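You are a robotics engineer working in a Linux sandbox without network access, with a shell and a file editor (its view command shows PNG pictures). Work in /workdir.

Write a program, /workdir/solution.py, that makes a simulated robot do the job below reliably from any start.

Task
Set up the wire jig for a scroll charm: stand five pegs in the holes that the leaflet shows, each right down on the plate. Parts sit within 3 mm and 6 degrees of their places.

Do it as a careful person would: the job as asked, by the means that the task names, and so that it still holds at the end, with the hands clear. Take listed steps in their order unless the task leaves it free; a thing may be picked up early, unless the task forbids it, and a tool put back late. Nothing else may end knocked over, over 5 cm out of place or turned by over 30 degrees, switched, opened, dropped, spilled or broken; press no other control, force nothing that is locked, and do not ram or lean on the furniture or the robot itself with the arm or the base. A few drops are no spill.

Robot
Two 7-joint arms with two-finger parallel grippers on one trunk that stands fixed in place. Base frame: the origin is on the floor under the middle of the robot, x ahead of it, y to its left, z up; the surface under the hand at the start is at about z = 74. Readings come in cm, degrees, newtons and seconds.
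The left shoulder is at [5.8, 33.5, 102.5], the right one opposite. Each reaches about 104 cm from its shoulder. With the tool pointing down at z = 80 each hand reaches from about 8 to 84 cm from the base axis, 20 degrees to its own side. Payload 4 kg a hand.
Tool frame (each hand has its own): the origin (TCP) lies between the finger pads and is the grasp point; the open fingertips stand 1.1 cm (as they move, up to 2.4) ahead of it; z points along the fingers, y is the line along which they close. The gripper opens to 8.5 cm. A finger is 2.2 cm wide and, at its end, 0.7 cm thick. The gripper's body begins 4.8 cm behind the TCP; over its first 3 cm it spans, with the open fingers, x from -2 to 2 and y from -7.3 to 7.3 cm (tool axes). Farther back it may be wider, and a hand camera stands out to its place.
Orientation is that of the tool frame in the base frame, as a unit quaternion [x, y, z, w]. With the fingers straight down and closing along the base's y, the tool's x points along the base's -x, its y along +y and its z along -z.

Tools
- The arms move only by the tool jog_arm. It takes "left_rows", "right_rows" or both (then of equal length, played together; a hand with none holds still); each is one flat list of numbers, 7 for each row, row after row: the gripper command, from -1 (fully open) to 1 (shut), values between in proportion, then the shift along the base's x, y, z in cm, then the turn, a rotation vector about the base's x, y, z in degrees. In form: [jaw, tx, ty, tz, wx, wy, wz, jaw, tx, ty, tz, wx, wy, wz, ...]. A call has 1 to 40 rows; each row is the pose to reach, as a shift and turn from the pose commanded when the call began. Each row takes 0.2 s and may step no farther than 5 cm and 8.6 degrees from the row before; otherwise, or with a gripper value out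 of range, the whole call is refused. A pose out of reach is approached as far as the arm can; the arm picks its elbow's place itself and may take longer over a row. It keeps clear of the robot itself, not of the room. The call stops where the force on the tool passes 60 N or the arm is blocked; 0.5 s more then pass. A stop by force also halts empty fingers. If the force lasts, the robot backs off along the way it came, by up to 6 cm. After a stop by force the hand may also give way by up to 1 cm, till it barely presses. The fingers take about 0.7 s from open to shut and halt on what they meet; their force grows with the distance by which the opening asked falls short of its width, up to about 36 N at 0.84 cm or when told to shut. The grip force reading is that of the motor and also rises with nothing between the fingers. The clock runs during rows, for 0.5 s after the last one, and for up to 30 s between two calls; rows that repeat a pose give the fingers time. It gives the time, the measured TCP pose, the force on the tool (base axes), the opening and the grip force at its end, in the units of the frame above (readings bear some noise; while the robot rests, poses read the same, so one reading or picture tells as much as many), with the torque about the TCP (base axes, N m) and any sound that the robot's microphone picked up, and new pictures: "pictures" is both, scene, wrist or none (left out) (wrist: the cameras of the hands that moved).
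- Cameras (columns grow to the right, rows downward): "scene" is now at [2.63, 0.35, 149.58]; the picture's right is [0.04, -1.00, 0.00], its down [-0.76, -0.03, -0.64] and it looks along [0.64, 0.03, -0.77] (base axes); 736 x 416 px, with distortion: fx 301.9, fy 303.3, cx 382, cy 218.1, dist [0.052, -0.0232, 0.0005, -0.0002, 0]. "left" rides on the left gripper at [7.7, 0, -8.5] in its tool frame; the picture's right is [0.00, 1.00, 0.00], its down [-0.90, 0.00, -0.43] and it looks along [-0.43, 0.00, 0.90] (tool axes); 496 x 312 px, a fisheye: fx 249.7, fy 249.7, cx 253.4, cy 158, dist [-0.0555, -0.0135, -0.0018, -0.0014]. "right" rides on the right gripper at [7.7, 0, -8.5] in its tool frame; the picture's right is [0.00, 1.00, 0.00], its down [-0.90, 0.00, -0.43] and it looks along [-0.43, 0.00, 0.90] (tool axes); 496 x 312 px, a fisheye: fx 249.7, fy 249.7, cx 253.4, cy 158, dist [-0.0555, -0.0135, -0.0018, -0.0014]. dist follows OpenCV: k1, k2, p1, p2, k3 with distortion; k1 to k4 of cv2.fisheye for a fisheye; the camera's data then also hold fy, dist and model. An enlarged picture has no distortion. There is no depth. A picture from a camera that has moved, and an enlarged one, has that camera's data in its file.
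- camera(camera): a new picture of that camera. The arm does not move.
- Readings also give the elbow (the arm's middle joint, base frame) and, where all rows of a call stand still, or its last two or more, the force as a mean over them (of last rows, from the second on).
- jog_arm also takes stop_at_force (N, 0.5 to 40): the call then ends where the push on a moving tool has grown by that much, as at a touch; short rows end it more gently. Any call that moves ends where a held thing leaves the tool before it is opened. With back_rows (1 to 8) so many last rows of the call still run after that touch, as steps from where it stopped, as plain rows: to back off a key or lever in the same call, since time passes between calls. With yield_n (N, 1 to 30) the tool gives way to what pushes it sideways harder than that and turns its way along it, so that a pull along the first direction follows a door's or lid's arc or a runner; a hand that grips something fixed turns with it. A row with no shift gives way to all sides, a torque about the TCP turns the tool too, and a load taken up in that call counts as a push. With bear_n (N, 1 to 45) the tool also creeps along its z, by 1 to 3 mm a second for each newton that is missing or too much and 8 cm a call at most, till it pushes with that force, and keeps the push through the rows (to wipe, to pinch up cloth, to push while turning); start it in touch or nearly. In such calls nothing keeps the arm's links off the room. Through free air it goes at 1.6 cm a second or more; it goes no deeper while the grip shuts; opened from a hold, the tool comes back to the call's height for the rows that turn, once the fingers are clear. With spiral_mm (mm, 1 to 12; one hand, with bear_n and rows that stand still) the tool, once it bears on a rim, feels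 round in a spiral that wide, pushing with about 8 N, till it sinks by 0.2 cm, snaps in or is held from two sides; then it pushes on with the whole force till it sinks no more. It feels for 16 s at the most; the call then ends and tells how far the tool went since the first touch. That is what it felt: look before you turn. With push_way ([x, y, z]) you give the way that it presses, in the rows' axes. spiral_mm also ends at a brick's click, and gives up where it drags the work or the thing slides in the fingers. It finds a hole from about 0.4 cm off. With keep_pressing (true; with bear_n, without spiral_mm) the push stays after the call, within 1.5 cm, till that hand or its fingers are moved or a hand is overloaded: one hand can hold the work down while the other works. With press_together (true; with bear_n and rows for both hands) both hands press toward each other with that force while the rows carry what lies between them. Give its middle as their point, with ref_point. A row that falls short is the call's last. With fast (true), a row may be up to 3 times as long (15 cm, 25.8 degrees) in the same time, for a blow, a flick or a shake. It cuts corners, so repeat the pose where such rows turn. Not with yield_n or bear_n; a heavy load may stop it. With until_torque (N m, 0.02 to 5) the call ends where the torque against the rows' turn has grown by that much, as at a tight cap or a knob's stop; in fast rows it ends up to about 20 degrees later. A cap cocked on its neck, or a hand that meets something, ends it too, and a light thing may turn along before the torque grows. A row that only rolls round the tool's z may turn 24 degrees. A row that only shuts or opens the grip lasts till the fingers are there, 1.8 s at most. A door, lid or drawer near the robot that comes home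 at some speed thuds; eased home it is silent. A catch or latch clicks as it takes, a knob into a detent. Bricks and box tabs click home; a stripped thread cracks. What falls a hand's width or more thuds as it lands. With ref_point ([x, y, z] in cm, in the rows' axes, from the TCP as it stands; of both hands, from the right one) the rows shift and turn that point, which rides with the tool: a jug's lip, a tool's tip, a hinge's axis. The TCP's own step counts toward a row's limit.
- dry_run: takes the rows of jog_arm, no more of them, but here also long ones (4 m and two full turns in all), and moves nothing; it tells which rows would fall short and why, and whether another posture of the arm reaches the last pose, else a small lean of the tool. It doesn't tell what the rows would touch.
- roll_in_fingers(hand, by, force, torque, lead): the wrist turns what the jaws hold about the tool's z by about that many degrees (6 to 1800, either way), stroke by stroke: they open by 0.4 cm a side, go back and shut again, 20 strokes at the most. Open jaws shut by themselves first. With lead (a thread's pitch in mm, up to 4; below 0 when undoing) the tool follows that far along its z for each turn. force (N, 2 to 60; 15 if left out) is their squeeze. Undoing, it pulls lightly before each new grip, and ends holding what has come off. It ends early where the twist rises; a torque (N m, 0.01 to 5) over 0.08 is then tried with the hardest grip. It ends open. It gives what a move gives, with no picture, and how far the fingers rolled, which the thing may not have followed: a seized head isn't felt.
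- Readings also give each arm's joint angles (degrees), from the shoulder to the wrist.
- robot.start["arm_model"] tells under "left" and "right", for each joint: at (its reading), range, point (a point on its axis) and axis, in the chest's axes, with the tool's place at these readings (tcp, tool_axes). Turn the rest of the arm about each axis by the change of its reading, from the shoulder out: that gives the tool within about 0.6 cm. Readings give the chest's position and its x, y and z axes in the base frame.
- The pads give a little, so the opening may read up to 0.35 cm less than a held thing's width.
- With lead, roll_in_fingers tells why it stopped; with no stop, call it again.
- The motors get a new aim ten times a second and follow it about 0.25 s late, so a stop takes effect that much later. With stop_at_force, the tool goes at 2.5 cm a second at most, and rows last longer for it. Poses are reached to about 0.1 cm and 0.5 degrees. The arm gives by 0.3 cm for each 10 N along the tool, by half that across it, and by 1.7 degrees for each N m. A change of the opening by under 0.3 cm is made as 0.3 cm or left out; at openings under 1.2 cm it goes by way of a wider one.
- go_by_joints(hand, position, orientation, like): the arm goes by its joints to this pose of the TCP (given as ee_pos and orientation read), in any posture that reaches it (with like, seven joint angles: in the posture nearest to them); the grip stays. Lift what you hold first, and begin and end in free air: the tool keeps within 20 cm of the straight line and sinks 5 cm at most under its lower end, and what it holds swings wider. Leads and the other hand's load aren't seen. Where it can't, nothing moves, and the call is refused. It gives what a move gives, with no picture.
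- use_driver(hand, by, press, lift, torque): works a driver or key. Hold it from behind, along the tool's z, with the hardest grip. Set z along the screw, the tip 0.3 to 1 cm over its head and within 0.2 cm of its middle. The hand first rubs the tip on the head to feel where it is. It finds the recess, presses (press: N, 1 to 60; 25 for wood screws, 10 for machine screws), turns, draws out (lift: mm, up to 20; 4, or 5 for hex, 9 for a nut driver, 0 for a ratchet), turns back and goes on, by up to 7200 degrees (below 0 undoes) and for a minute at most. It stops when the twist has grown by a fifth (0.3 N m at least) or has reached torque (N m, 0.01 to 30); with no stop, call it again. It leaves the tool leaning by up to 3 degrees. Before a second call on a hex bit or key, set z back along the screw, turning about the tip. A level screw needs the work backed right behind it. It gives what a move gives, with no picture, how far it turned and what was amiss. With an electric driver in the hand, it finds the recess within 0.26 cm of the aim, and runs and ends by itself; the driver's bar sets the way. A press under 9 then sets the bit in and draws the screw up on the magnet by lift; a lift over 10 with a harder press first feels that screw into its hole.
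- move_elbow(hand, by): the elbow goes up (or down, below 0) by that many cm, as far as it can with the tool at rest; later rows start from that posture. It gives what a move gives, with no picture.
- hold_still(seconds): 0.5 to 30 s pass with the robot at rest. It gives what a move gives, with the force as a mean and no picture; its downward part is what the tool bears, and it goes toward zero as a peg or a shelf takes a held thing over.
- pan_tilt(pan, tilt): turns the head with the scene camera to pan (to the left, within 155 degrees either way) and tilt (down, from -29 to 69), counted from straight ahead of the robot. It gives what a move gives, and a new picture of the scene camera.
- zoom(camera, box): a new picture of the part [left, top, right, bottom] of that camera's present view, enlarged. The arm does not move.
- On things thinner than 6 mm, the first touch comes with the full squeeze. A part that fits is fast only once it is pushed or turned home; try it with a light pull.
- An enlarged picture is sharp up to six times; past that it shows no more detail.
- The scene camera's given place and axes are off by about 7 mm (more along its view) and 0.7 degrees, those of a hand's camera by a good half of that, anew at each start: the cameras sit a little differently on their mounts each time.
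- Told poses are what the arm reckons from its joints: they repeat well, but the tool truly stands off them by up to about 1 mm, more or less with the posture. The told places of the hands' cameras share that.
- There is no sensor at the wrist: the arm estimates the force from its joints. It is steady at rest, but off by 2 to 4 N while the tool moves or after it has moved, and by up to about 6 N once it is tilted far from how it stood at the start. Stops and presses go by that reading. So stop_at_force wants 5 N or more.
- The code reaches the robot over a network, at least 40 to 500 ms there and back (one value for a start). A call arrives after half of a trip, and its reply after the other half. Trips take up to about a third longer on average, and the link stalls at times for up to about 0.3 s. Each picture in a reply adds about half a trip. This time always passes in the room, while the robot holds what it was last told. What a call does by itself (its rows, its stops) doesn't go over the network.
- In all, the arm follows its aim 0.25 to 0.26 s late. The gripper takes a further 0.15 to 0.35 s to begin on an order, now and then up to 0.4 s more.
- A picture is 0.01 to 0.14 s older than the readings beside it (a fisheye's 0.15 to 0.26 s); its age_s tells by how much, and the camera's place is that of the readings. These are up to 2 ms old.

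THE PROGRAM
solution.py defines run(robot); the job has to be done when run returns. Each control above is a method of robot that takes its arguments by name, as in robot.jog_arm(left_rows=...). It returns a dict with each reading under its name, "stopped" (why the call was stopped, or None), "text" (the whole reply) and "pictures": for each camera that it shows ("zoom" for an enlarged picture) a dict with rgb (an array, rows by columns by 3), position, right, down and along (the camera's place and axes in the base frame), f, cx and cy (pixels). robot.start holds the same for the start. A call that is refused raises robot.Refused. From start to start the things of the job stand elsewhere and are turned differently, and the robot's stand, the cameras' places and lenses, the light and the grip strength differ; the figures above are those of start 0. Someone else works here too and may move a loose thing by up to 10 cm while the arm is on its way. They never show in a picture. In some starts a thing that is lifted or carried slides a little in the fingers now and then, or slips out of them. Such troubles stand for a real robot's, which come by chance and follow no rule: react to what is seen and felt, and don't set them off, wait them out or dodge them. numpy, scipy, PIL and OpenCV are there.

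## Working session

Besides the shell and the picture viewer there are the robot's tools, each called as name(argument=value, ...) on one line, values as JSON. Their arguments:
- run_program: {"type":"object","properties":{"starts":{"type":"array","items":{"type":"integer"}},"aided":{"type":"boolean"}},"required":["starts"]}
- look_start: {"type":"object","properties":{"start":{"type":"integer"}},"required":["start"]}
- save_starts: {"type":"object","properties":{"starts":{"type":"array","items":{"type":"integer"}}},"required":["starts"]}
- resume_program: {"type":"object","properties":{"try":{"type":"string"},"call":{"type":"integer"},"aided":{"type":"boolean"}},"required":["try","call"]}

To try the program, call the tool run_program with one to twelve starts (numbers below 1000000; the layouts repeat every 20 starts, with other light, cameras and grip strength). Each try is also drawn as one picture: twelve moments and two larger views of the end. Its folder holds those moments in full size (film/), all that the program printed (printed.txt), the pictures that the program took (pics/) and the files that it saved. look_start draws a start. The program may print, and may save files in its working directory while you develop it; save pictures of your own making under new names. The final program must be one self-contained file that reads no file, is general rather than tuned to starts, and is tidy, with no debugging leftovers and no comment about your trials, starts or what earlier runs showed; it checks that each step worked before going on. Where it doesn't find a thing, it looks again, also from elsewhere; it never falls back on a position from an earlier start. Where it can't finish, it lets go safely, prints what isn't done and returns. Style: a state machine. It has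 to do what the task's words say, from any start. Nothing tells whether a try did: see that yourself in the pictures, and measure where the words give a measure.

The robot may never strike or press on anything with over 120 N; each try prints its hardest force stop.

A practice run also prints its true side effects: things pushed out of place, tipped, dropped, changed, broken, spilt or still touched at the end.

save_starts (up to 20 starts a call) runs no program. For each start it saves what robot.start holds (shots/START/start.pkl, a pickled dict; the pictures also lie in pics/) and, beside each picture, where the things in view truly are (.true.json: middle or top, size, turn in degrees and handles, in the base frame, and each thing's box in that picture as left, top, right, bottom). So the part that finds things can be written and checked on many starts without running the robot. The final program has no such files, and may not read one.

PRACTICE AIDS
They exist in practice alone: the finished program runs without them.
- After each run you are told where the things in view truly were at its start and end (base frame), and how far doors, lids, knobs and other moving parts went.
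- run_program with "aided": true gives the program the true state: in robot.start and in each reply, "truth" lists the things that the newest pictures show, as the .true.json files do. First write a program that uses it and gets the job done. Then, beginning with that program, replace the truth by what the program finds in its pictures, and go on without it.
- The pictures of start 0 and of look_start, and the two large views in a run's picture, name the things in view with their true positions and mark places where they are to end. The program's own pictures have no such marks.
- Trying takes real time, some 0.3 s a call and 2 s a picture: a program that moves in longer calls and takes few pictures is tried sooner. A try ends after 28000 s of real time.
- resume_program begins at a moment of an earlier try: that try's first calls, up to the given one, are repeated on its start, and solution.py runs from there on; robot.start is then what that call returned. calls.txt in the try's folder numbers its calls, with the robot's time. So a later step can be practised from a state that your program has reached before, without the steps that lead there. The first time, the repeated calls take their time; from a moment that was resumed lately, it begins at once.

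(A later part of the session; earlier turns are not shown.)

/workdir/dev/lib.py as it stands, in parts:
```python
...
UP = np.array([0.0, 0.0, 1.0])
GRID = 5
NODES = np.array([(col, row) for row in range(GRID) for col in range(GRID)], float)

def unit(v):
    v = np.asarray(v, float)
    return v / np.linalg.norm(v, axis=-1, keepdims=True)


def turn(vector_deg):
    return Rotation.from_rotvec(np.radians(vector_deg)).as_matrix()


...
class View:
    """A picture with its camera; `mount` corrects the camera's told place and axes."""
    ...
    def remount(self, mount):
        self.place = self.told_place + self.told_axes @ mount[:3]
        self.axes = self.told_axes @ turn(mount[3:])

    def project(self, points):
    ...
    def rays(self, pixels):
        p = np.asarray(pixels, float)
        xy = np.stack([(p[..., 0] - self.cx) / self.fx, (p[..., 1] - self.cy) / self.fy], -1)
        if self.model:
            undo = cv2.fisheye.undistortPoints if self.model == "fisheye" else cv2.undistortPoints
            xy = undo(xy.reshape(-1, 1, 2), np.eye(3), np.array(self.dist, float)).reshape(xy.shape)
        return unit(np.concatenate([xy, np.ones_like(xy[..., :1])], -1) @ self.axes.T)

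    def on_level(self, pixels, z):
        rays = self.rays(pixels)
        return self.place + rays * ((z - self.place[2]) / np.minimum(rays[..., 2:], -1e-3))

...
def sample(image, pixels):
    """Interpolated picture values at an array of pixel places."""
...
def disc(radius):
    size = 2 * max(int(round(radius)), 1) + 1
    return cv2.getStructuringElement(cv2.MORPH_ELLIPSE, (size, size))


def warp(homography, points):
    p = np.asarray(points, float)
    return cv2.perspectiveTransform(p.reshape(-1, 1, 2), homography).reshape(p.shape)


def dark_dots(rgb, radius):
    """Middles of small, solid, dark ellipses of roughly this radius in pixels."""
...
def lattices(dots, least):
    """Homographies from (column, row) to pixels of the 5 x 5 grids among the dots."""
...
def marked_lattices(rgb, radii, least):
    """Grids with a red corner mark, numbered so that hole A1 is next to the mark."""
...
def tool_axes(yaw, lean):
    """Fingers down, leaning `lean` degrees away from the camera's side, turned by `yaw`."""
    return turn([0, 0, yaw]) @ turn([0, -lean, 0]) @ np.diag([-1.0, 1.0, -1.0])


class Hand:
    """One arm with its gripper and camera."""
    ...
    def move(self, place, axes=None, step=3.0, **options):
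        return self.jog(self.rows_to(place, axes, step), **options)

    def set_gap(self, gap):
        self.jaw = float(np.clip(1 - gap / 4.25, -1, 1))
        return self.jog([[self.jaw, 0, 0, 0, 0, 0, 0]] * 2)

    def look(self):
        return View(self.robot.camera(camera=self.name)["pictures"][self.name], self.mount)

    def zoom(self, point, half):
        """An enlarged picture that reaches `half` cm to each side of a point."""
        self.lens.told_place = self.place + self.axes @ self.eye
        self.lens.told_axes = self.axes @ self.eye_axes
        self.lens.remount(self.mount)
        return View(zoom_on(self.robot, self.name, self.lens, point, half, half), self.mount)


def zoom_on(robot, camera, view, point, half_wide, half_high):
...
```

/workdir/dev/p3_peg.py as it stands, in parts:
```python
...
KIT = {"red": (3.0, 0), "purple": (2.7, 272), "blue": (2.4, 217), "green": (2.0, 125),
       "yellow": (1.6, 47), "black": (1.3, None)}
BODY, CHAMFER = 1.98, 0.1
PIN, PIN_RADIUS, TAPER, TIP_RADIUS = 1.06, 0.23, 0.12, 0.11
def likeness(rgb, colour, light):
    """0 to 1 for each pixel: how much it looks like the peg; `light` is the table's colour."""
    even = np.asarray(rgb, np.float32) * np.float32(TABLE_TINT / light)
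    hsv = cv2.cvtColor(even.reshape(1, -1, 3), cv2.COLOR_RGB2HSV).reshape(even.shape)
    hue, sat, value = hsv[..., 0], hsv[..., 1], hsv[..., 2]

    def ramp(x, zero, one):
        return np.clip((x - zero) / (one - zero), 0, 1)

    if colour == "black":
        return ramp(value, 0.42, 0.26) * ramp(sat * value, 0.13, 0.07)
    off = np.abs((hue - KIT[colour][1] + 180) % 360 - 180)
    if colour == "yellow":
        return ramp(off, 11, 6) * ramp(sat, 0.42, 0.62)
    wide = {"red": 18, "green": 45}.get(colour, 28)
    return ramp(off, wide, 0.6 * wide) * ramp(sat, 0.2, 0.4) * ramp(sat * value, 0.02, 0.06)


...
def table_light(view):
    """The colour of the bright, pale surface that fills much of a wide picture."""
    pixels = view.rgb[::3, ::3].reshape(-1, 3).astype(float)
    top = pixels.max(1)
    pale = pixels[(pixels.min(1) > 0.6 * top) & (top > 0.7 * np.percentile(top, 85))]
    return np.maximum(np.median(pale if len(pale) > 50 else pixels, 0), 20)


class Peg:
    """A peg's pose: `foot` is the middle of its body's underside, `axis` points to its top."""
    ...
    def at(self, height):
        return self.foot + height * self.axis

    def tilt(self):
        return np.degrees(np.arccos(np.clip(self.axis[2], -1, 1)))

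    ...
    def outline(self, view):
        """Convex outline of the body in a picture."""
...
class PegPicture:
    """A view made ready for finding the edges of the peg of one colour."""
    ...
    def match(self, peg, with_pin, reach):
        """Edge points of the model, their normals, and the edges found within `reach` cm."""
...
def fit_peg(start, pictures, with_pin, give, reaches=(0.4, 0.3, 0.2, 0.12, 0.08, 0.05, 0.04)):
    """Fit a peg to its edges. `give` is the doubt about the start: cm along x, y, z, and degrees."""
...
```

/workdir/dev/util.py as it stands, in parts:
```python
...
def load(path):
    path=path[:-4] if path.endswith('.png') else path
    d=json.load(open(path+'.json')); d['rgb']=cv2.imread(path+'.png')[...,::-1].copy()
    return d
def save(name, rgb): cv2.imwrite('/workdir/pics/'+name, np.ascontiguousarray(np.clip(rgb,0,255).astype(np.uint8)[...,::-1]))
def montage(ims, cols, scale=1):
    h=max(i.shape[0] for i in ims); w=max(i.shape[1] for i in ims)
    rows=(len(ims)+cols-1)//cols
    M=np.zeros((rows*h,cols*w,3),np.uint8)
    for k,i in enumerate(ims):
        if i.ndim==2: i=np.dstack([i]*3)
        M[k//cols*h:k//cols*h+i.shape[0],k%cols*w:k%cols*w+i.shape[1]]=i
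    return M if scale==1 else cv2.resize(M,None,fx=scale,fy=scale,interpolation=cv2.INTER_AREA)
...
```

View /workdir/pics/m.png

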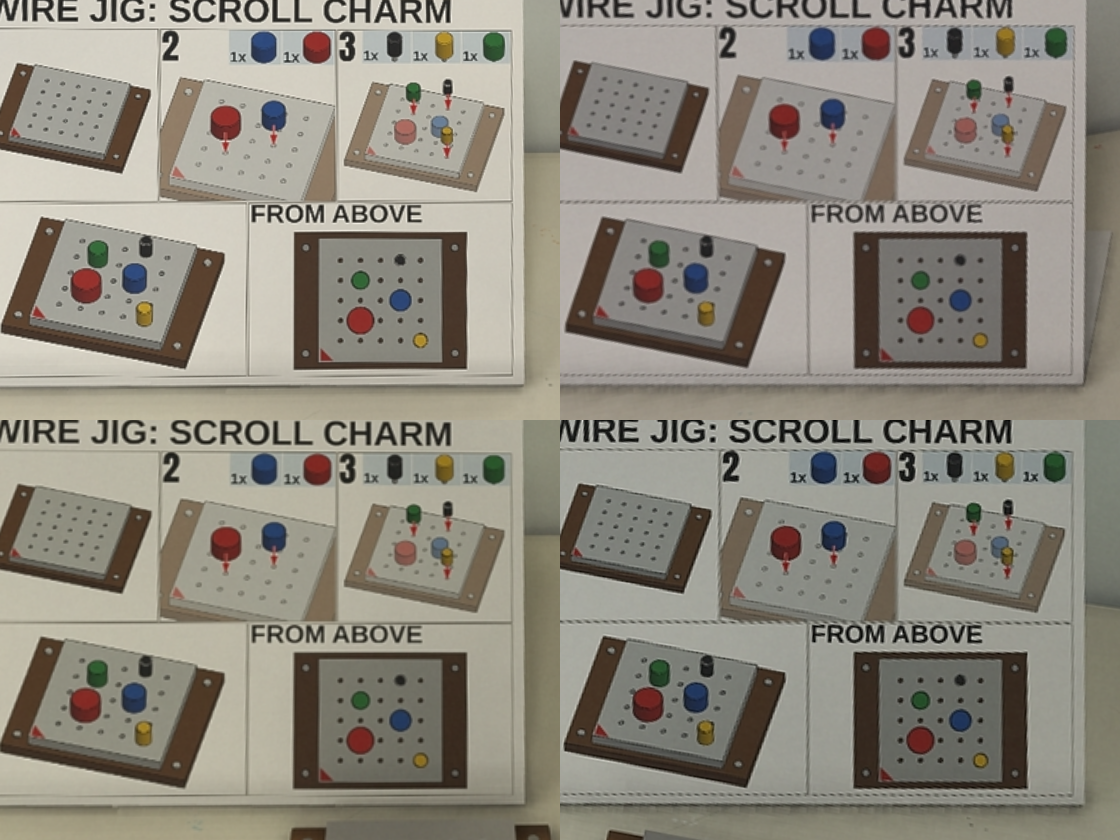

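```bash
cd /workdir/dev && cat > x2.py <<'EOF'

def run(robot):
    L,R=Hand(robot,'left'),Hand(robot,'right')
    print(L.eye,R.eye)
    truth={t['name'].split()[0]:np.array(t['centre']) for t in robot.start['truth']}
    L.move([42,42,104]); R.move([42,-42,104])
    sc=View(robot.pan_tilt(pan=0,tilt=45)['pictures']['scene'])
    for h in (R,L):
        for lean in (0,25):
            h.move([56,-4,82],tool_axes(0,lean))
            for gap in (0,3,5,8.5):
                h.set_gap(gap)
                h.move([56,-4,77.4])
                f0=h.force[2]
                r=h.move([56,-4,74.5],step=0.2,stop_at_force=6)
                print(h.name,lean,h.gap,'z',h.place[2].round(2),'dF',round(h.force[2]-f0,1),r['stopped'])
                h.move([56,-4,78.5])
        h.move([50,-4,95]);h.move([42,42*h.side,100],tool_axes(0,0))
    for h,col,spot in ((R,'red',(58,-12)),(R,'green',(54,-6)),(L,'blue',(57,2)),(L,'black',(70,2)),(L,'yellow',(54,12))):
        A=tool_axes(0,25)
        pg=truth[col].copy(); pg[2]=77.8
        h.move(pg+[-3,0,7],A); h.set_gap(4.8)
        tip=np.array([pg[0],pg[1],75.8+0.95])
        h.move(tip-2.35*A[:,2]+[0,0,3],A)
        h.move(tip-2.35*A[:,2],A,step=1.0,stop_at_force=8)
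        h.set_gap(0); h.move(h.place+[0,0,5.3]); h.move([spot[0]-1,spot[1],h.place[2]])
        r=h.set_gap(6); r=robot.hold_still(seconds=3)
        r=robot.camera(camera=h.name)
        print(col,[ (t['centre'],t['tilt']) for t in r['truth'] if col in t['name']],r['text'][:200])
        h.set_gap(8.5)
        h.move([42,42*h.side,100],tool_axes(0,0))
    zoom_on(robot,'scene',sc,np.array([62,0,76.]),30,17)
EOF
cat lib.py x2.py > ../solution.py
```

```text
(no output)
```

run_program(starts=[0], aided=true)

```text
start 0: the program ran to its end; ended at 321 s after 136 calls; force stops 0; side effects: none; picture: runs/006_start0/film.png
truly, at the start (base frame, cm): red jig peg middle [61.6, -32.8, 76.3], turned -107.0 degrees; blue jig peg middle [65.8, 25.7, 76.3], turned -120.0 degrees; green jig peg middle [65.1, -21.3, 76.3], turned -107.0 degrees; yellow jig peg middle [68.8, 30.9, 76.3], turned -120.0 degrees; black jig peg middle [62.8, 20.5, 76.3], turned -120.0 degrees; purple jig peg middle [63.3, -27.0, 76.3], turned -107.0 degrees; peg block middle [63.3, -27.0, 74.9], turned -107.0 degrees; peg block middle [65.8, 25.7, 74.9], turned -120.0 degrees
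truly, at the end (base frame, cm): red jig peg middle [58.1, -12.2, 75.5], turned -103.0 degrees; blue jig peg middle [57.1, -1.3, 75.2], turned -178.0 degrees; green jig peg middle [53.9, -5.9, 75.5], turned -105.0 degrees; yellow jig peg middle [54.3, 10.6, 74.8], turned -170.0 degrees; black jig peg middle [70.0, 2.5, 77.0], turned -178.0 degrees; purple jig peg middle [63.3, -27.1, 76.3], turned -107.0 degrees; peg block middle [63.3, -27.1, 74.9], turned -107.0 degrees; peg block middle [65.8, 25.7, 74.9], turned -120.0 degrees
ne, as far along as the tool got
right 25 0.0 z 76.63 dF -0.8 stopped in row 9 (right hand): the force on the tool changed by as much as was asked; the commanded pose now lies on the row's line, as far along as the tool got
right 25 3.0 z 76.61 dF 0.4 stopped in row 10 (right hand): the force on the tool changed by as much as was asked; the commanded pose now lies on the row's line, as far along as the tool got
right 25 5.0 z 76.37 dF 1.6 stopped in row 11 (right hand): the force on the tool changed by as much as was asked; the commanded pose now lies on the row's line, as far along as the tool got
right 25 8.52 z 75.45 dF 1.7 stopped in row 15 (right hand): the force on the tool changed by as much as was asked; the commanded pose now lies on the row's line, as far along as the tool got
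left 0 0.0 z 76.39 dF 0.9 stopped in row 10 (left hand): the force on the tool changed by as much as was asked; the commanded pose now lies on the row's line, as far along as the tool got
left 0 3.0 z 76.32 dF -0.6 stopped in row 12 (left hand): the force on the tool changed by as much as was asked; the commanded pose now lies on the row's line, as far along as the tool got
left 0 5.0 z 76.08 dF 0.2 stopped in row 12 (left hand): the force on the tool changed by as much as was asked; the commanded pose now lies on the row's line, as far along as the tool got
left 0 8.52 z 75.08 dF 1.1 stopped in row 18 (left hand): the force on the tool changed by as much as was asked; the commanded pose now lies on the row's line, as far along as the tool got
left 25 0.0 z 76.62 dF 0.5 stopped in row 9 (left hand): the force on the tool changed by as much as was asked; the commanded pose now lies on the row's line, as far along as the tool got
left 25 3.0 z 76.6 dF -0.2 stopped in row 10 (left hand): the force on the tool changed by as much as was asked; the commanded pose now lies on the row's line, as far along as the tool got
left 25 5.0 z 76.36 dF -0.2 stopped in row 11 (left hand): the force on the tool changed by as much as was asked; the commanded pose now lies on the row's line, as far along as the tool got
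left 25 8.52 z 75.43 dF 1.8 stopped in row 15 (left hand): the force on the tool changed by as much as was asked; the commanded pose now lies on the row's line, as far along as the tool got
red [([58.1, -12.2, 75.5], 0)] taken
green [([53.9, -5.9, 75.5], 0)] taken
blue [([57.1, -1.3, 75.2], 90)] taken
black [([70.0, 2.5, 77.0], 90)] taken
yellow [([54.3, 10.6, 74.8], 90)] taken
```

```bash
cd /workdir/dev; head -5 ../runs/006_start0/printed.txt | cut -c1-60; ls ../runs/006_start0/pics/*.png | xargs -n1 basename | tr '\n' ' '; cp $(ls ../runs/006_start0/pics/*zoom.png | tail -1) ../pics/m.png
```

```text
[ 7.66288466 -0.02       -8.56534288] [ 7.73314452  0.03    
right 0 0.0 z 76.4 dF 1.4 stopped in row 11 (right hand): th
right 0 3.0 z 76.37 dF -1.6 stopped in row 11 (right hand): 
right 0 5.0 z 76.12 dF 1.0 stopped in row 12 (right hand): t
right 0 8.52 z 75.09 dF 1.9 stopped in row 18 (right hand): 
000_left.png 000_right.png 000_scene.png 004_scene.png 109_right.png 124_right.png 138_left.png 152_left.png 166_left.png 169_zoom.png 
```

View /workdir/pics/m.png

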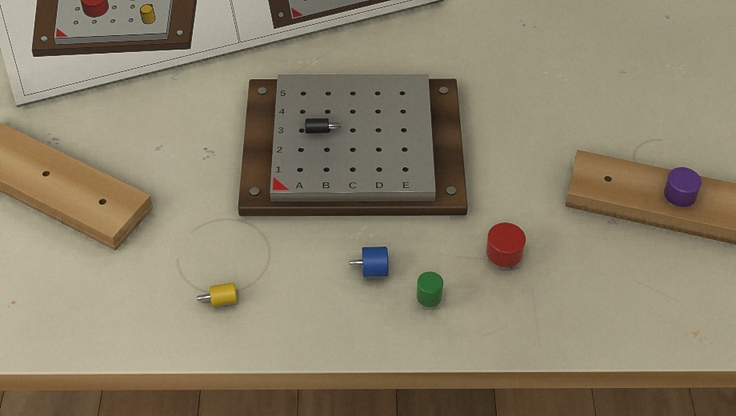

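```bash
cd /workdir/dev && cat >> p3_peg.py <<'EOF'


def blobs(mask):
    """Middle and area of each connected part of a mask."""
    count, _, stats, middles = cv2.connectedComponentsWithStats(mask.astype(np.uint8))
    return [(middles[i], stats[i, cv2.CC_STAT_AREA]) for i in range(1, count)]


def peg_spots(view, colour, light):
    """Places a little above the table where the picture has a patch of the peg's colour and size."""
    like = likeness(cv2.GaussianBlur(view.rgb.astype(np.float32), (0, 0), 0.8), colour, light)
    h, w = like.shape
    width = KIT[colour][0]
    scale = view.fx / np.linalg.norm(view.on_level([w / 2, h / 2], TABLE + 2) - view.place)
    mask = cv2.morphologyEx((like > 0.5).astype(np.uint8), cv2.MORPH_OPEN, disc(0.16 * width * scale))
    spots = []
    for middle, area in blobs(mask):
        spot = view.on_level(middle, TABLE + 2)
        pixels = view.fx / np.linalg.norm(spot - view.place) if view.model == "fisheye" else view.scale(spot)
        share = area / pixels**2 / (0.8 * width * BODY + 0.45 * width**2)
        if 0.3 < share < 1.9 and 30 < spot[0] < 90 and abs(spot[1]) < 60:
            spots.append(spot)
    return spots


def filled(peg, picture):
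    """How much more the inside of the peg's outline has its colour than a band round it."""
    inside = np.zeros(picture.like.shape, np.uint8)
    cv2.fillConvexPoly(inside, np.round(peg.outline(picture.view)).astype(np.int32), 1)
    band = cv2.distanceTransform(1 - inside, cv2.DIST_L2, 3) / picture.view.scale(peg.foot)
    band = (band > 0.05) & (band < 0.3)
    if not inside.any() or not band.any():
        return 0.0
    return float(picture.like[inside > 0].mean() - 0.5 * picture.like[band].mean())


def identify(colour, middle, pictures):
    """The best fit of a peg that stands, leans or lies about this middle, or None."""
    def tried(tilt, heading):
        axis = turn([0, 0, heading]) @ turn([0, tilt, 0]) @ UP
        peg = fit_peg(Peg(colour, middle - axis * BODY / 2, axis), pictures, tilt > 0, (1.5, 1.5, 1.5, 20),
                      (0.6, 0.5, 0.4, 0.3, 0.2, 0.12, 0.08, 0.05, 0.04))
        peg.fill = min(filled(peg, p) for p in pictures)
        return peg

    best = tried(0, 0)
    if best.tilt() > 6 or best.score < 0.36 or best.fill < 0.6:
        others = [tried(tilt, heading) for tilt, step in ((40, 45), (90, 30), (135, 60), (180, 360))
                  for heading in range(0, 360, step)]
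        best = max([best] + others, key=lambda peg: peg.score * peg.fill)
    return best if best.score > 0.22 and best.fill > 0.4 else None
EOF
cat > p4_jig.py <<'EOF'


PITCH, HOLE_RADIUS = 2.2, 0.25


class Jig:
    """The plate: the middle of its top, and the heading in which its rows count up."""

    def __init__(self, middle, heading):
        self.middle, self.heading = np.array(middle, float), heading

    def holes(self, nodes=NODES):
        n = (np.asarray(nodes, float) - GRID // 2) * PITCH
        local = np.stack([n[..., 1], -n[..., 0], 0 * n[..., 0]], -1)
        return self.middle + local @ turn([0, 0, self.heading]).T

    def dots(self, view):
        return dark_dots(view.rgb, HOLE_RADIUS * view.scale(self.middle))

    def whole_grid(self, view):
        """Numbers and pixels of the holes, in a picture that shows the grid from side to side."""
        dots = self.dots(view)
        if len(dots) == 0:
            return None
        flat = view.on_level(dots, self.middle[2])[:, :2]
        for fit in lattices(flat, 14):
            shift = warp(fit, NODES[12]) - self.middle[:2]
            miss, index = cKDTree(flat).query(self.holes()[:, :2] + shift)
            seen = miss < 0.6
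            if seen.sum() >= 14:
                return np.nonzero(seen)[0], dots[index[seen]]
        return None

    def offset_in(self, view):
        """By how much a close picture shows the plate off its known place, or None."""
        dots, holes = self.dots(view), self.holes()
        if len(dots) < 3:
            return None
        offset = np.zeros(3)
        for slack in (0.35, 0.1, 0.04):
            miss, index = cKDTree(dots).query(view.project(holes + offset))
            seen = miss < slack * view.scale(self.middle)
            if seen.sum() < 3:
                return None
            offset = least_squares(lambda d: np.append(view.project(holes[seen] + d) - dots[index[seen]], d * 3),
                                   offset, loss="soft_l1", f_scale=0.4).x
        return offset


def find_jig(view):
    """The real plate in a picture of the scene camera: a level, square grid with the right pitch."""
    radius = HOLE_RADIUS * view.scale(view.on_level(np.array(view.rgb.shape[1::-1]) / 2, TABLE))
    for fit in marked_lattices(view.rgb, (0.9 * radius, 0.65 * radius), 16):
        holes = view.on_level(warp(fit, NODES), TABLE + 2.4).reshape(GRID, GRID, 3)
        rows = (holes[-1] - holes[0]).mean(0) / (GRID - 1)
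        columns = (holes[:, -1] - holes[:, 0]).mean(0) / (GRID - 1)
        if np.linalg.norm(rows + np.cross(columns, UP)) < 0.2 and abs(np.linalg.norm(rows) - PITCH) < 0.15:
            return Jig(holes.mean((0, 1)), np.degrees(np.arctan2(rows[1], rows[0])))
    return None


def calibrate(sights, jig):
    """The camera's mount and the plate's place that explain all sights of the holes; the error in pixels."""
    def misses(x):
        holes = Jig(x[6:9], x[9]).holes()
        out = []
        for view, numbers, pixels in sights:
            view.remount(x[:6])
            out.append((view.project(holes[numbers]) - pixels).ravel())
        return np.concatenate(out + [7 * x[:6]])

    fit = least_squares(misses, [0, 0, 0, 0, 0, 0, *jig.middle, jig.heading])
    return fit.x[:6], Jig(fit.x[6:9], fit.x[9]), float(np.sqrt(np.mean(fit.fun[:-6]**2)))


def drawing_spots(view, light):
    """Pixels round which small patches of the pegs' colours crowd, the most crowded first."""
    smooth = cv2.GaussianBlur(view.rgb.astype(np.float32), (0, 0), 0.8)
    cm = view.fx / 105
    patches = np.array([middle for colour in KIT if colour != "black"
                        for middle, area in blobs(likeness(smooth, colour, light) > 0.5)
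                        if 0.2 * cm**2 < area < 7 * cm**2]).reshape(-1, 2)
    spots = []
    while len(patches) >= 3:
        near = np.linalg.norm(patches[:, None] - patches, axis=2) < 5.5 * cm
        crowd = near[near.sum(1).argmax()]
        if crowd.sum() < 3:
            break
        spots.append((patches[crowd].min(0) + patches[crowd].max(0)) / 2)
        patches = patches[~crowd]
    return spots


def sheet_patches(view, fit, light, low, high):
    """Solid patches of each peg colour on a part of the leaflet: (colour, middle, size), in hole pitches."""
    step = 0.04
    grid = np.stack(np.meshgrid(np.arange(low[0], high[0], step), np.arange(low[1], high[1], step)), -1)
    flat = cv2.GaussianBlur(sample(view.rgb, warp(fit, grid)), (0, 0), 1.0)
    patches = []
    for colour in KIT:
        mask = cv2.morphologyEx((likeness(flat, colour, light) > 0.4).astype(np.uint8), cv2.MORPH_OPEN, disc(4.4))
        count, _, stats, middles = cv2.connectedComponentsWithStats(mask)
        for i in range(1, count):
            if stats[i, 4] > 0.6 * stats[i, 2] * stats[i, 3]:
                patches.append((colour, np.array(low) + step * middles[i], step * stats[i, 2:4]))
    return patches


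def read_top_view(view, fit, light):
    """{colour: (column, row)} if this grid is the leaflet's view from above, where pegs are discs on holes."""
    pattern = {}
    for colour, middle, size in sheet_patches(view, fit, light, (-0.8, -0.8), (GRID - 0.2, GRID - 0.2)):
        node = np.round(middle)
        if np.abs(middle - node).max() < 0.12 and np.abs(size - KIT[colour][0] / PITCH).max() < 0.25:
            pattern[colour] = (int(node[0]), int(node[1]))
    return pattern if len(set(pattern.values())) == len(pattern) == PEG_COUNT else None


def read_steps(view, fit, light, pattern):
    """The pegs in the order of the row of part icons that heads the leaflet's steps, or None."""
    icons = [(colour, middle) for colour, middle, size in sheet_patches(view, fit, light, (-18, 7), (10, 17))
             if colour in pattern and 1.0 < size[1] < 1.9 and 0.4 < size[0] < 1.6]
    for _, (_, level) in sorted(icons, key=lambda icon: -icon[1][1]):
        row = [(middle[0], colour) for colour, middle in icons if abs(middle[1] - level) < 0.4]
        dark = [x for x, colour in row if colour == "black"]
        order = [colour for x, colour in sorted(row)]
        if sorted(order) == sorted(pattern):
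            return order
    return None
EOF
python3 - <<'EOF'
s=open('p1_view.py').read()
s=s.replace("GRID = 5\n","TABLE = 74.0\nGRID, PEG_COUNT = 5, 5\n")
open('p1_view.py','w').write(s)
s=open('p4_jig.py').read()
s=s.replace('''        dark = [x for x, colour in row if colour == "black"]\n''','')
open('p4_jig.py','w').write(s)
EOF
cat > build.sh <<'EOF'
cd /workdir/dev
cat p1_view.py p2_hand.py p3_peg.py p4_jig.py > lib.py
EOF
bash build.sh; cat > t6.py <<'EOF'
from lib import *
from util import *
np.set_printoptions(precision=2,suppress=True)
for s in range(1,11):
    d=f'../runs/004_start{s}/pics/'
    v=View(load(d+'003_zoom')); w=View(load(d+'004_zoom'))
    light=table_light(View(load(d+'002_scene')))
    j=find_jig(w)
    print(s,j.middle,round(j.heading,1),[p.round().tolist() for p in drawing_spots(v,light)])
    for H in marked_lattices(v.rgb,[1.5,2.2],15):
        p=read_top_view(v,H,light)
        print('   ',p,p and read_steps(v,H,light,p))
        if p and s==5: print(sheet_patches(v,H,light,(-18,7),(10,17)))
    print('   ',{c:[x[:2].round().tolist() for x in peg_spots(w,c,light)] for c in KIT})
EOF
python3 t6.py
```

```text
1 [68.97  1.75 76.4 ] 0.8 [[426.0, 89.0], [398.0, 248.0], [214.0, 257.0], [285.0, 145.0]]
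    {'red': [[67.0, -32.0]], 'purple': [[65.0, -27.0]], 'blue': [[56.0, 17.0]], 'green': [[64.0, -21.0]], 'yellow': [[88.0, 14.0], [57.0, 23.0]], 'black': [[56.0, 11.0]]}
2 [69.17  0.28 76.4 ] -0.2 [[502.0, 98.0], [479.0, 235.0], [328.0, 246.0], [398.0, 114.0]]
    None None
    {'red': [[73.0, -27.0]], 'purple': [[72.0, -21.0]], 'blue': [[62.0, 23.0]], 'green': [[72.0, -15.0]], 'yellow': [[90.0, 2.0], [62.0, 29.0]], 'black': []}
3 [69.76 -0.13 76.4 ] -0.3 [[438.0, 99.0], [206.0, 229.0], [397.0, 254.0], [295.0, 132.0]]
    {'red': (1, 1), 'blue': (3, 2), 'green': (1, 3), 'yellow': (4, 0), 'black': (3, 4)} ['blue', 'red', 'black', 'yellow', 'green']
    {'red': [[59.0, -26.0]], 'purple': [[58.0, -20.0]], 'blue': [[67.0, 22.0]], 'green': [[57.0, -14.0]], 'yellow': [[71.0, 27.0]], 'black': [[64.0, 17.0]]}
4 [69.49 -0.8  76.4 ] -0.8 [[445.0, 99.0], [252.0, 232.0], [412.0, 235.0], [319.0, 141.0]]
    None None
    {'red': [[56.0, -27.0]], 'purple': [[58.0, -21.0]], 'blue': [[59.0, 25.0]], 'green': [[60.0, -15.0]], 'yellow': [[62.0, 31.0]], 'black': [[56.0, 20.0]]}
5 [68.86 -0.01 76.4 ] 0.0 [[426.0, 115.0], [211.0, 197.0], [367.0, 245.0], [315.0, 93.0]]
    {'red': (1, 1), 'blue': (3, 2), 'green': (1, 3), 'yellow': (4, 0), 'black': (3, 4)} ['blue', 'red', 'black', 'yellow', 'green']
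[('red', array([-5.8 , 10.89]), array([1.48, 2.16])), ('red', array([ 3.26, 10.52]), array([1.  , 1.16])), ('red', array([-16.38,  10.42]), array([0.4, 0.4])), ('red', array([ 3.68, 11.76]), array([0.36, 0.36])), ('red', array([-1.22, 14.85]), array([1.36, 1.64])), ('blue', array([-3.38, 11.4 ]), array([1.08, 1.28])), ('blue', array([-3.92, 14.85]), array([1.2 , 1.56])), ('green', array([ 3.67, 12.59]), array([0.64, 0.76])), ('green', array([ 7.79, 14.92]), array([0.96, 1.36])), ('yellow', array([ 5.37, 10.38]), array([0.48, 0.64])), ('yellow', array([ 5.26, 14.97]), array([0.8 , 1.32])), ('black', array([ 2.72, 14.97]), array([0.64, 1.24]))]
    {'red': [[72.0, -32.0]], 'purple': [[68.0, -28.0]], 'blue': [[58.0, 19.0]], 'green': [[65.0, -23.0]], 'yellow': [[59.0, 25.0]], 'black': []}
6 [70.65 -0.25 76.4 ] -0.5 [[468.0, 80.0], [442.0, 218.0], [289.0, 224.0], [361.0, 96.0]]
    None None
    {'red': [[71.0, -28.0]], 'purple': [[72.0, -22.0]], 'blue': [[62.0, 26.0]], 'green': [[73.0, -16.0]], 'yellow': [[61.0, 32.0]], 'black': []}
7 [70.03 -0.01 76.4 ] 0.0 [[373.0, 138.0], [176.0, 250.0], [341.0, 271.0], [265.0, 134.0]]
    None None
    None None
    {'red': (1, 1), 'blue': (3, 2), 'green': (1, 3), 'yellow': (4, 0), 'black': (3, 4)} ['blue', 'red', 'black', 'yellow', 'green']
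    {'red': [[86.0, 5.0], [65.0, -29.0]], 'purple': [[62.0, -24.0]], 'blue': [[67.0, 26.0]], 'green': [[58.0, -19.0]], 'yellow': [[87.0, 22.0], [69.0, 32.0]], 'black': []}
8 [70.3   0.49 76.4 ] 0.3 [[489.0, 84.0], [279.0, 246.0], [465.0, 243.0], [356.0, 135.0]]
    {'red': (1, 1), 'blue': (3, 2), 'green': (1, 3), 'yellow': (4, 0), 'black': (3, 4)} ['blue', 'red', 'black', 'yellow', 'green']
    {'red': [[72.0, -30.0]], 'purple': [[72.0, -25.0]], 'blue': [[67.0, 29.0]], 'green': [[72.0, -18.0]], 'yellow': [[90.0, 6.0], [70.0, 34.0]], 'black': []}
9 [69.09 -1.19 76.4 ] -0.5 [[497.0, 109.0], [478.0, 245.0], [321.0, 250.0], [385.0, 155.0]]
    None None
    {'red': (1, 1), 'blue': (3, 2), 'green': (1, 3), 'yellow': (4, 0), 'black': (3, 4)} ['blue', 'red', 'black', 'yellow', 'green']
    {'red': [[58.0, -25.0]], 'purple': [[58.0, -19.0]], 'blue': [[63.0, 20.0]], 'green': [[58.0, -13.0]], 'yellow': [[88.0, 2.0], [59.0, 25.0]], 'black': []}
10 [70.63  0.77 76.4 ] 0.2 [[380.0, 118.0], [158.0, 252.0], [346.0, 270.0], [242.0, 154.0]]
    {'red': (1, 1), 'blue': (3, 2), 'green': (1, 3), 'yellow': (4, 0), 'black': (3, 4)} ['blue', 'red', 'black', 'yellow', 'green']
    {'red': [[88.0, 4.0], [63.0, -20.0]], 'purple': [[61.0, -14.0]], 'blue': [[71.0, 26.0]], 'green': [[58.0, -9.0]], 'yellow': [[88.0, 20.0], [70.0, 32.0]], 'black': []}
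```

```bash
cd /workdir/dev && cat > t7.py <<'EOF'
from lib import *
from util import *
np.set_printoptions(precision=2,suppress=True)
ims=[];ms=[]
for s in range(1,11):
    d=f'../runs/004_start{s}/pics/'
    w=View(load(d+'004_zoom'))
    light=table_light(View(load(d+'002_scene')))
    import pickle
    T={t['name'].split()[0]:t['centre'] for c in ('scene','left') for t in json.load(open(f'../shots/{s}/pics/000_{c}.true.json'))['things']}
    j=find_jig(w)
    u=w.project(np.array(T['black'])+[0,0,0.5]+j.middle-[70,0,76.4]).round().astype(int)
    c=w.rgb[u[1]-20:u[1]+20,u[0]-20:u[0]+20]
    sm=cv2.GaussianBlur(c.astype(np.float32),(0,0),0.8)
    k=likeness(sm,'black',light)
    print(s,light,sm[18:23,19:22].mean((0,1))/light, sm[20,8]/light)
    ims.append(cv2.resize(c,(140,140),interpolation=0)); ms.append(cv2.resize((k*255).astype(np.uint8),(140,140),interpolation=0))
save('m.png',montage(ims+ms,10))
EOF
python3 t7.py
```

```text
1 [144. 154. 154.] [0.3  0.28 0.28] [0.95 0.74 0.53]
2 [130. 140. 134.] [0.29 0.26 0.24] [1.01 0.79 0.57]
3 [169. 168. 152.] [0.28 0.25 0.24] [1.08 0.89 0.69]
4 [149. 158. 149.] [0.63 0.53 0.42] [1.17 0.98 0.78]
5 [140. 138. 129.] [0.28 0.25 0.24] [1.03 0.81 0.6 ]
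6 [148. 148. 132.] [0.26 0.23 0.21] [0.99 0.75 0.52]
7 [151. 150. 130.] [0.29 0.27 0.26] [1.02 0.81 0.61]
8 [176. 169. 151.] [0.32 0.3  0.3 ] [1.1  0.91 0.7 ]
9 [138. 141. 128.] [0.25 0.23 0.22] [0.95 0.73 0.51]
10 [142. 139. 126.] [0.29 0.25 0.22] [0.99 0.76 0.53]
```

View /workdir/pics/m.png

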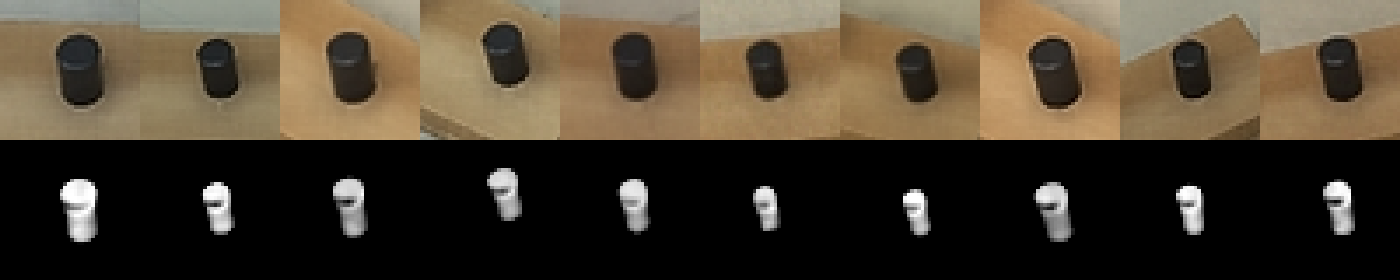

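```bash
cd /workdir/dev && python3 - <<'EOF'
s=open('p3_peg.py').read()
s=s.replace("return ramp(value, 0.42, 0.26) * ramp(sat * value, 0.13, 0.07)","return ramp(value, 0.54, 0.36) * ramp(sat * value, 0.18, 0.11)")
open('p3_peg.py','w').write(s)
EOF
bash build.sh; python3 t6.py | grep purple | sed 's/.*black/black/'
cat > p5_job.py <<'EOF'


LEAN = 25.0
CARRY = 81.3


def fingertip(gap):
    """How far the fingertips stand ahead of the TCP at this opening."""
    return np.interp(gap, [0, 3, 5, 7, 8.5], [2.4, 2.35, 2.1, 1.65, 1.1])


def behind_fingers(hand):
    """A test for points whose line of sight passes through or close by a finger."""
    place, axes, gap = hand.place, hand.axes, hand.gap
    eye = hand.eye + hand.eye_axes @ hand.mount[:3]

    def hidden(points):
        local = (points - place) @ axes
        line = local[:, None] + unit(local - eye)[:, None] * np.arange(-3, 2, 0.1)[:, None]
        x, y, z = np.abs(line[..., 0]), np.abs(line[..., 1]), line[..., 2]
        return ((x < 1.15) & (y > gap / 2 - 0.06) & (y < gap / 2 + 0.8) & (z < fingertip(gap) + 0.05)).any(1)

    return hidden


class Job:
    def __init__(self, robot):
        self.robot = robot
        self.hands = [Hand(robot, "left"), Hand(robot, "right")]
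        self.done = []

    def park(self, hand):
        if hand.place[2] < 88:
            hand.move([*hand.place[:2], 88])
        hand.jaw = -1.0
        hand.move([42, 42 * hand.side, 100], tool_axes(0, 0), step=4)

    def scene_zoom(self, point, half):
        return View(zoom_on(self.robot, "scene", self.scene, np.array(point, float), half, 0.56 * half))

    def picture(self, hand, point, half):
        return PegPicture(hand.zoom(point, half), self.colour, hand.light, behind_fingers(hand))

    def survey(self):
        for hand in self.hands:
            self.park(hand)
        self.scene = View(self.robot.pan_tilt(pan=0, tilt=45)["pictures"]["scene"])
        self.light = table_light(self.scene)
        view = self.scene_zoom([66, 0, TABLE], 45)
        self.jig = find_jig(view)
        self.spots = {c: sorted(peg_spots(view, c, self.light), key=lambda s: s[0]) for c in KIT}
        return self.read_leaflet

    def read_leaflet(self):
        wide = self.scene_zoom([88, 0, TABLE + 11], 42)
        for pixel in sorted(drawing_spots(wide, self.light), key=lambda p: -p[1]):
            close = self.scene_zoom(wide.place + 105 * wide.rays(pixel), 20)
            for fit in marked_lattices(close.rgb, (0.15 * close.fx / 105, 0.21 * close.fx / 105), 15):
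                self.pattern = read_top_view(close, fit, self.light)
                if self.pattern:
                    whole = cv2.findHomography(NODES, wide.project(close.place + close.rays(warp(fit, NODES))))[0]
                    self.order = read_steps(wide, whole, self.light, self.pattern)
                    print(self.pattern, self.order)
                    return self.calibrate

    def calibrate(self):
        for hand in self.hands:
            sights = []
            for yaw, lean, distance in ((25, 20, 24), (0, 5, 24), (-30, 20, 24), (0, 30, 20)):
                axes = tool_axes(-yaw * hand.side, lean)
                hand.move(self.jig.middle - axes @ (hand.eye + distance * hand.eye_axes[:, 2]), axes)
                if not sights:
                    hand.light = table_light(hand.look())
                view = hand.zoom(self.jig.middle, 7.5)
                seen = self.jig.whole_grid(view)
                if seen:
                    sights.append((view, *seen))
            hand.mount, hand.jig, error = calibrate(sights, self.jig)
            self.jig = hand.jig
            print(hand.name, len(sights), hand.mount, hand.jig.middle, hand.jig.heading, error, hand.light)
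            self.park(hand)
        self.hand = self.hands[0]
        return self.next_peg

    def next_peg(self):
        todo = [c for c in self.order if c not in self.done]
        if not todo:
            self.park(self.hand)
            self.scene_zoom(self.jig.middle, 18)
            return None
        self.colour = todo[0]
        self.spot = self.spots[self.colour][0]
        hand = self.hands[int(self.spot[1] < 0)]
        if hand is not self.hand:
            self.park(self.hand)
        self.hand = hand
        return self.find_peg

    def find_peg(self):
        hand = self.hand
        axes = tool_axes(0, 15)
        hand.jaw = -1.0
        hand.move(self.spot - axes @ (hand.eye + 22 * hand.eye_axes[:, 2]), axes)
        spots = peg_spots(hand.look(), self.colour, hand.light)
        print(self.colour, 'spots', spots)
        for spot in sorted(spots, key=lambda s: np.linalg.norm(s - self.spot))[:4]:
            picture = self.picture(hand, spot, 3.8)
            peg = identify(self.colour, spot, [picture])
            if peg:
                show('seen', peg, picture, False)
                self.peg, self.pictures = peg, [picture]
                return self.grasp
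        self.done.append(self.colour)
        return self.next_peg

    def grasp(self):
        hand, peg = self.hand, self.peg
        axes = tool_axes(0, LEAN)
        width = 2 * peg.radius
        hold = axes @ [0.4, 0, fingertip(width)]
        hand.jaw = 1 - (width + 1.6) / 4.25
        hand.move(peg.at(0.65) - hold + 3 * UP, axes)
        picture = self.picture(hand, peg.at(1), 3)
        peg = fit_peg(peg, self.pictures + [picture], False, (1, 1, 1, 5))
        show('near', peg, picture, False)
        hand.move(peg.at(0.65) - hold, axes, step=0.5, stop_at_force=7)
        print('   at', hand.place, hand.stopped)
        hand.set_gap(0)
        picture = self.picture(hand, peg.at(0.7), 2.6)
        held = fit_peg(peg, [picture], False, (0.3, 0.3, 0.3, 5))
        show('gripped', held, picture, False, hand)
        self.note_grip(held)
        hand.move(hand.place + 1.5 * UP, step=0.6)
        if hand.stopped: print('   STOP', hand.stopped)
        hand.move(hand.place + (CARRY - self.in_hand().foot[2]) * UP)
        if hand.stopped: print('   STOP', hand.stopped)
        return self.carry

    def note_grip(self, peg):
        hand = self.hand
        self.grip = Peg(self.colour, (peg.foot - hand.place) @ hand.axes, peg.axis @ hand.axes)

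    def in_hand(self):
        hand = self.hand
        return Peg(self.colour, hand.place + hand.axes @ self.grip.foot, hand.axes @ self.grip.axis)

    def carry(self):
        hand = self.hand
        self.hole = hand.jig.holes(self.pattern[self.colour])
        hand.move(hand.place + [*self.hole[:2], CARRY] - self.in_hand().foot)
        if hand.stopped: print('   STOP', hand.stopped)
        if hand.gap < 0.8:
            print('   LOST')
            hand.look()
            self.done.append(self.colour)
            return self.next_peg
        picture = self.picture(hand, self.in_hand().at(0.7), 2.6)
        peg = fit_peg(self.in_hand(), [picture], True, (0.5, 0.5, 0.5, 10))
        show('carried', peg, picture, True, hand)
        self.note_grip(peg)
        hand.move(hand.place + self.hole + (PIN + 0.4) * UP - peg.foot, step=1.5)
        if hand.stopped: print('   STOP', hand.stopped)
        for _ in range(4):
            offset = hand.jig.offset_in(hand.zoom(self.hole, 6))
            picture = self.picture(hand, self.in_hand().at(0.7), 2.6)
            peg = fit_peg(self.in_hand(), [picture], True, (0.5, 0.5, 0.5, 10))
            show('hover', peg, picture, True, hand)
            self.note_grip(peg)
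            miss = self.hole + offset + 0.3 * UP - peg.at(-PIN)
            print('   offset', offset, 'miss', miss)
            if np.linalg.norm(miss[:2]) < 0.035:
                break
            hand.move(hand.place + miss)
        seat = hand.place + (self.hole + offset - peg.foot)[2] * UP
        f0 = hand.force
        hand.move(seat - 0.35 * UP, step=0.15, stop_at_force=7)
        print('   INSERT', hand.place - seat, hand.force - f0, (hand.stopped or '')[:20])
        offset = hand.jig.offset_in(hand.zoom(self.hole, 6))
        picture = self.picture(hand, self.in_hand().at(0.7), 2.6)
        peg = fit_peg(self.in_hand(), [picture], False, (0.5, 0.5, 0.5, 10))
        show('seated', peg, picture, False, hand)
        print('   seated vs hole', peg.foot - self.hole - offset)
        hand.set_gap(2 * peg.radius + 1.2)
        hand.move(hand.place + 5 * UP, step=1.5)
        picture = self.picture(hand, self.hole + UP, 3)
        peg = fit_peg(Peg(self.colour, self.hole), [picture], False, (0.3, 0.3, 0.3, 5))
        show('left', peg, picture, False)
        print('   left vs hole', peg.foot - self.hole)
        self.done.append(self.colour)
        return self.next_peg


def run(robot):
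    state = Job(robot).survey
    while state:
        state = state()
EOF
cat > dbg.py <<'EOF'


np.set_printoptions(precision=3, suppress=True, linewidth=200)
_n = [0]
def show(tag, peg, pic, with_pin, hand=None):
    _n[0] += 1
    extra = ''
    if hand:
        ax = peg.axis @ hand.axes
        extra = f' | in hand {(peg.foot - hand.place) @ hand.axes} lean {np.degrees(np.arctan2(-ax[0], -ax[2])):.1f} roll {np.degrees(np.arcsin(ax[1])):.1f} gap {hand.gap}'
    print(f'   #{_n[0]} {tag} {peg.colour} {peg.foot} ax {peg.axis} score {peg.score:.2f} fill {filled(peg, pic):.2f}{extra}')
    im = (255 * (pic.view.rgb / 255.) ** 0.7).astype(np.uint8)
    m = pic.match(peg, with_pin, 0.05)
    if m is not None:
        for p, o, w in zip(m[2], m[3], m[4]):
            cv2.circle(im, tuple(int(round(v * 16)) for v in p), 20, (0, 255, 0) if abs(o) < 1.2 and w > 0.2 else (255, 0, 255), -1, cv2.LINE_AA, 4)
    cv2.putText(im, f'{_n[0]} {tag}', (4, 22), 0, 0.8, (255, 255, 0), 2)
    cv2.imwrite(f'fit_{_n[0]:03d}.jpg', im[..., ::-1])
EOF
cat lib.py dbg.py p5_job.py > ../solution.py
```

```text
black': [[66.0, -5.0], [56.0, 11.0]]}
black': [[61.0, 17.0]]}
black': [[64.0, 17.0]]}
black': [[56.0, 20.0]]}
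black': [[57.0, 13.0]]}
black': [[63.0, 20.0]]}
black': [[65.0, 21.0]]}
black': [[64.0, 24.0]]}
black': [[66.0, 15.0]]}
black': [[73.0, 21.0]]}
```

run_program(starts=[0], aided=true)

```text
start 0: the program ran to its end; ended at 284 s after 175 calls; force stops 0; side effects: none; picture: runs/007_start0/film.png
truly, at the start (base frame, cm): red jig peg middle [61.6, -32.8, 76.3], turned -107.0 degrees; blue jig peg middle [65.8, 25.7, 76.3], turned -120.0 degrees; green jig peg middle [65.1, -21.3, 76.3], turned -107.0 degrees; yellow jig peg middle [68.8, 30.9, 76.3], turned -120.0 degrees; black jig peg middle [62.8, 20.5, 76.3], turned -120.0 degrees; purple jig peg middle [63.3, -27.0, 76.3], turned -107.0 degrees; peg block middle [63.3, -27.0, 74.9], turned -107.0 degrees; peg block middle [65.8, 25.7, 74.9], turned -120.0 degrees
truly, at the end (base frame, cm): red jig peg middle [67.8, 2.2, 76.9], turned -107.0 degrees; blue jig peg middle [70.0, -2.2, 76.9], turned -117.0 degrees; green jig peg middle [72.2, 2.1, 76.9], turned -106.0 degrees; yellow jig peg middle [65.6, -4.4, 76.9], turned -120.0 degrees; black jig peg middle [74.8, -2.3, 77.9], turned -118.0 degrees; purple jig peg middle [63.4, -27.0, 76.3], turned -107.0 degrees; peg block middle [63.4, -27.0, 74.9], turned -107.0 degrees; peg block middle [65.8, 25.7, 74.9], turned -120.0 degrees
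 [-0.002  0.001  1.   ] score 0.64 fill 0.77 | in hand [ 0.607 -0.025  3.176] lean 24.7 roll 0.1 gap 1.6
   offset [-0.009  0.014 -0.015] miss [-0.065  0.021 -0.07 ]
   #33 hover yellow [65.584 -4.405 77.938] ax [-0.003  0.001  1.   ] score 0.61 fill 0.78 | in hand [0.61  0.015 3.215] lean 24.8 roll 0.0 gap 1.6
   offset [ 0.003  0.034 -0.004] miss [ 0.045  0.01  -0.033]
   #34 hover yellow [65.584 -4.404 77.938] ax [-0.004  0.001  1.   ] score 0.62 fill 0.78 | in hand [0.584 0.016 3.202] lean 24.6 roll 0.0 gap 1.6
   offset [0.001 0.026 0.003] miss [ 0.042  0.002 -0.027]
   #35 hover yellow [65.673 -4.4   77.849] ax [-0.003  0.001  1.   ] score 0.62 fill 0.79 | in hand [0.568 0.02  3.165] lean 24.6 roll 0.0 gap 1.6
   offset [-0.003  0.032  0.018] miss [-0.051  0.004  0.078]
   INSERT [ 0.02   0.    -0.128] [ 2.3 -0.2  3. ] 
   #36 seated yellow [65.683 -4.394 76.542] ax [-0.008  0.002  1.   ] score 0.54 fill 0.73 | in hand [0.629 0.005 3.17 ] lean 24.6 roll 0.1 gap 1.6
   seated vs hole [ 0.109  0.018 -0.01 ]
   #37 left yellow [65.712 -4.402 76.493] ax [-0.004  0.004  1.   ] score 0.65 fill 0.96
   left vs hole [ 0.083  0.028 -0.056]
green spots [array([ 65.827, -21.303,  76.   ])]
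   #38 seen green [ 65.185 -21.204  75.708] ax [-0.001 -0.001  1.   ] score 0.48 fill 0.92
   #39 near green [ 65.066 -21.177  75.854] ax [ 0.    -0.006  1.   ] score 0.40 fill 0.92
   at [ 64.47 -21.15  78.83] None
   #40 gripped green [ 65.191 -21.152  75.79 ] ax [-0.003 -0.003  1.   ] score 0.51 fill 0.71 | in hand [0.644 0.002 3.077] lean 24.9 roll -0.0 gap 2.0
   #41 carried green [72.175  2.213 81.352] ax [-0.01   0.001  1.   ] score 0.60 fill 0.71 | in hand [ 0.61  -0.013  2.991] lean 24.5 roll 0.2 gap 2.0
   #42 hover green [72.126  2.34  77.858] ax [-0.009  0.001  1.   ] score 0.59 fill 0.71 | in hand [0.628 0.044 3.032] lean 24.5 roll 0.2 gap 2.0
   offset [-0.027 -0.01   0.02 ] miss [-0.    -0.087 -0.067]
   #43 hover green [72.141  2.233 77.776] ax [-0.01   0.001  1.   ] score 0.56 fill 0.70 | in hand [0.637 0.027 3.063] lean 24.5 roll 0.2 gap 2.0
   offset [-0.019 -0.019  0.013] miss [-0.01   0.01   0.008]
   INSERT [ 0.1   -0.02  -0.008] [1.6 1.5 5.6] 
   #44 seated green [72.196  2.212 76.431] ax [-0.012 -0.002  1.   ] score 0.36 fill 0.47 | in hand [0.683 0.019 3.027] lean 24.6 roll 0.2 gap 2.0
   seated vs hole [ 0.059 -0.027 -0.003]
   #45 left green [72.261  2.194 76.386] ax [-0.005  0.001  1.   ] score 0.58 fill 0.88
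   left vs hole [ 0.099 -0.067 -0.025]
```

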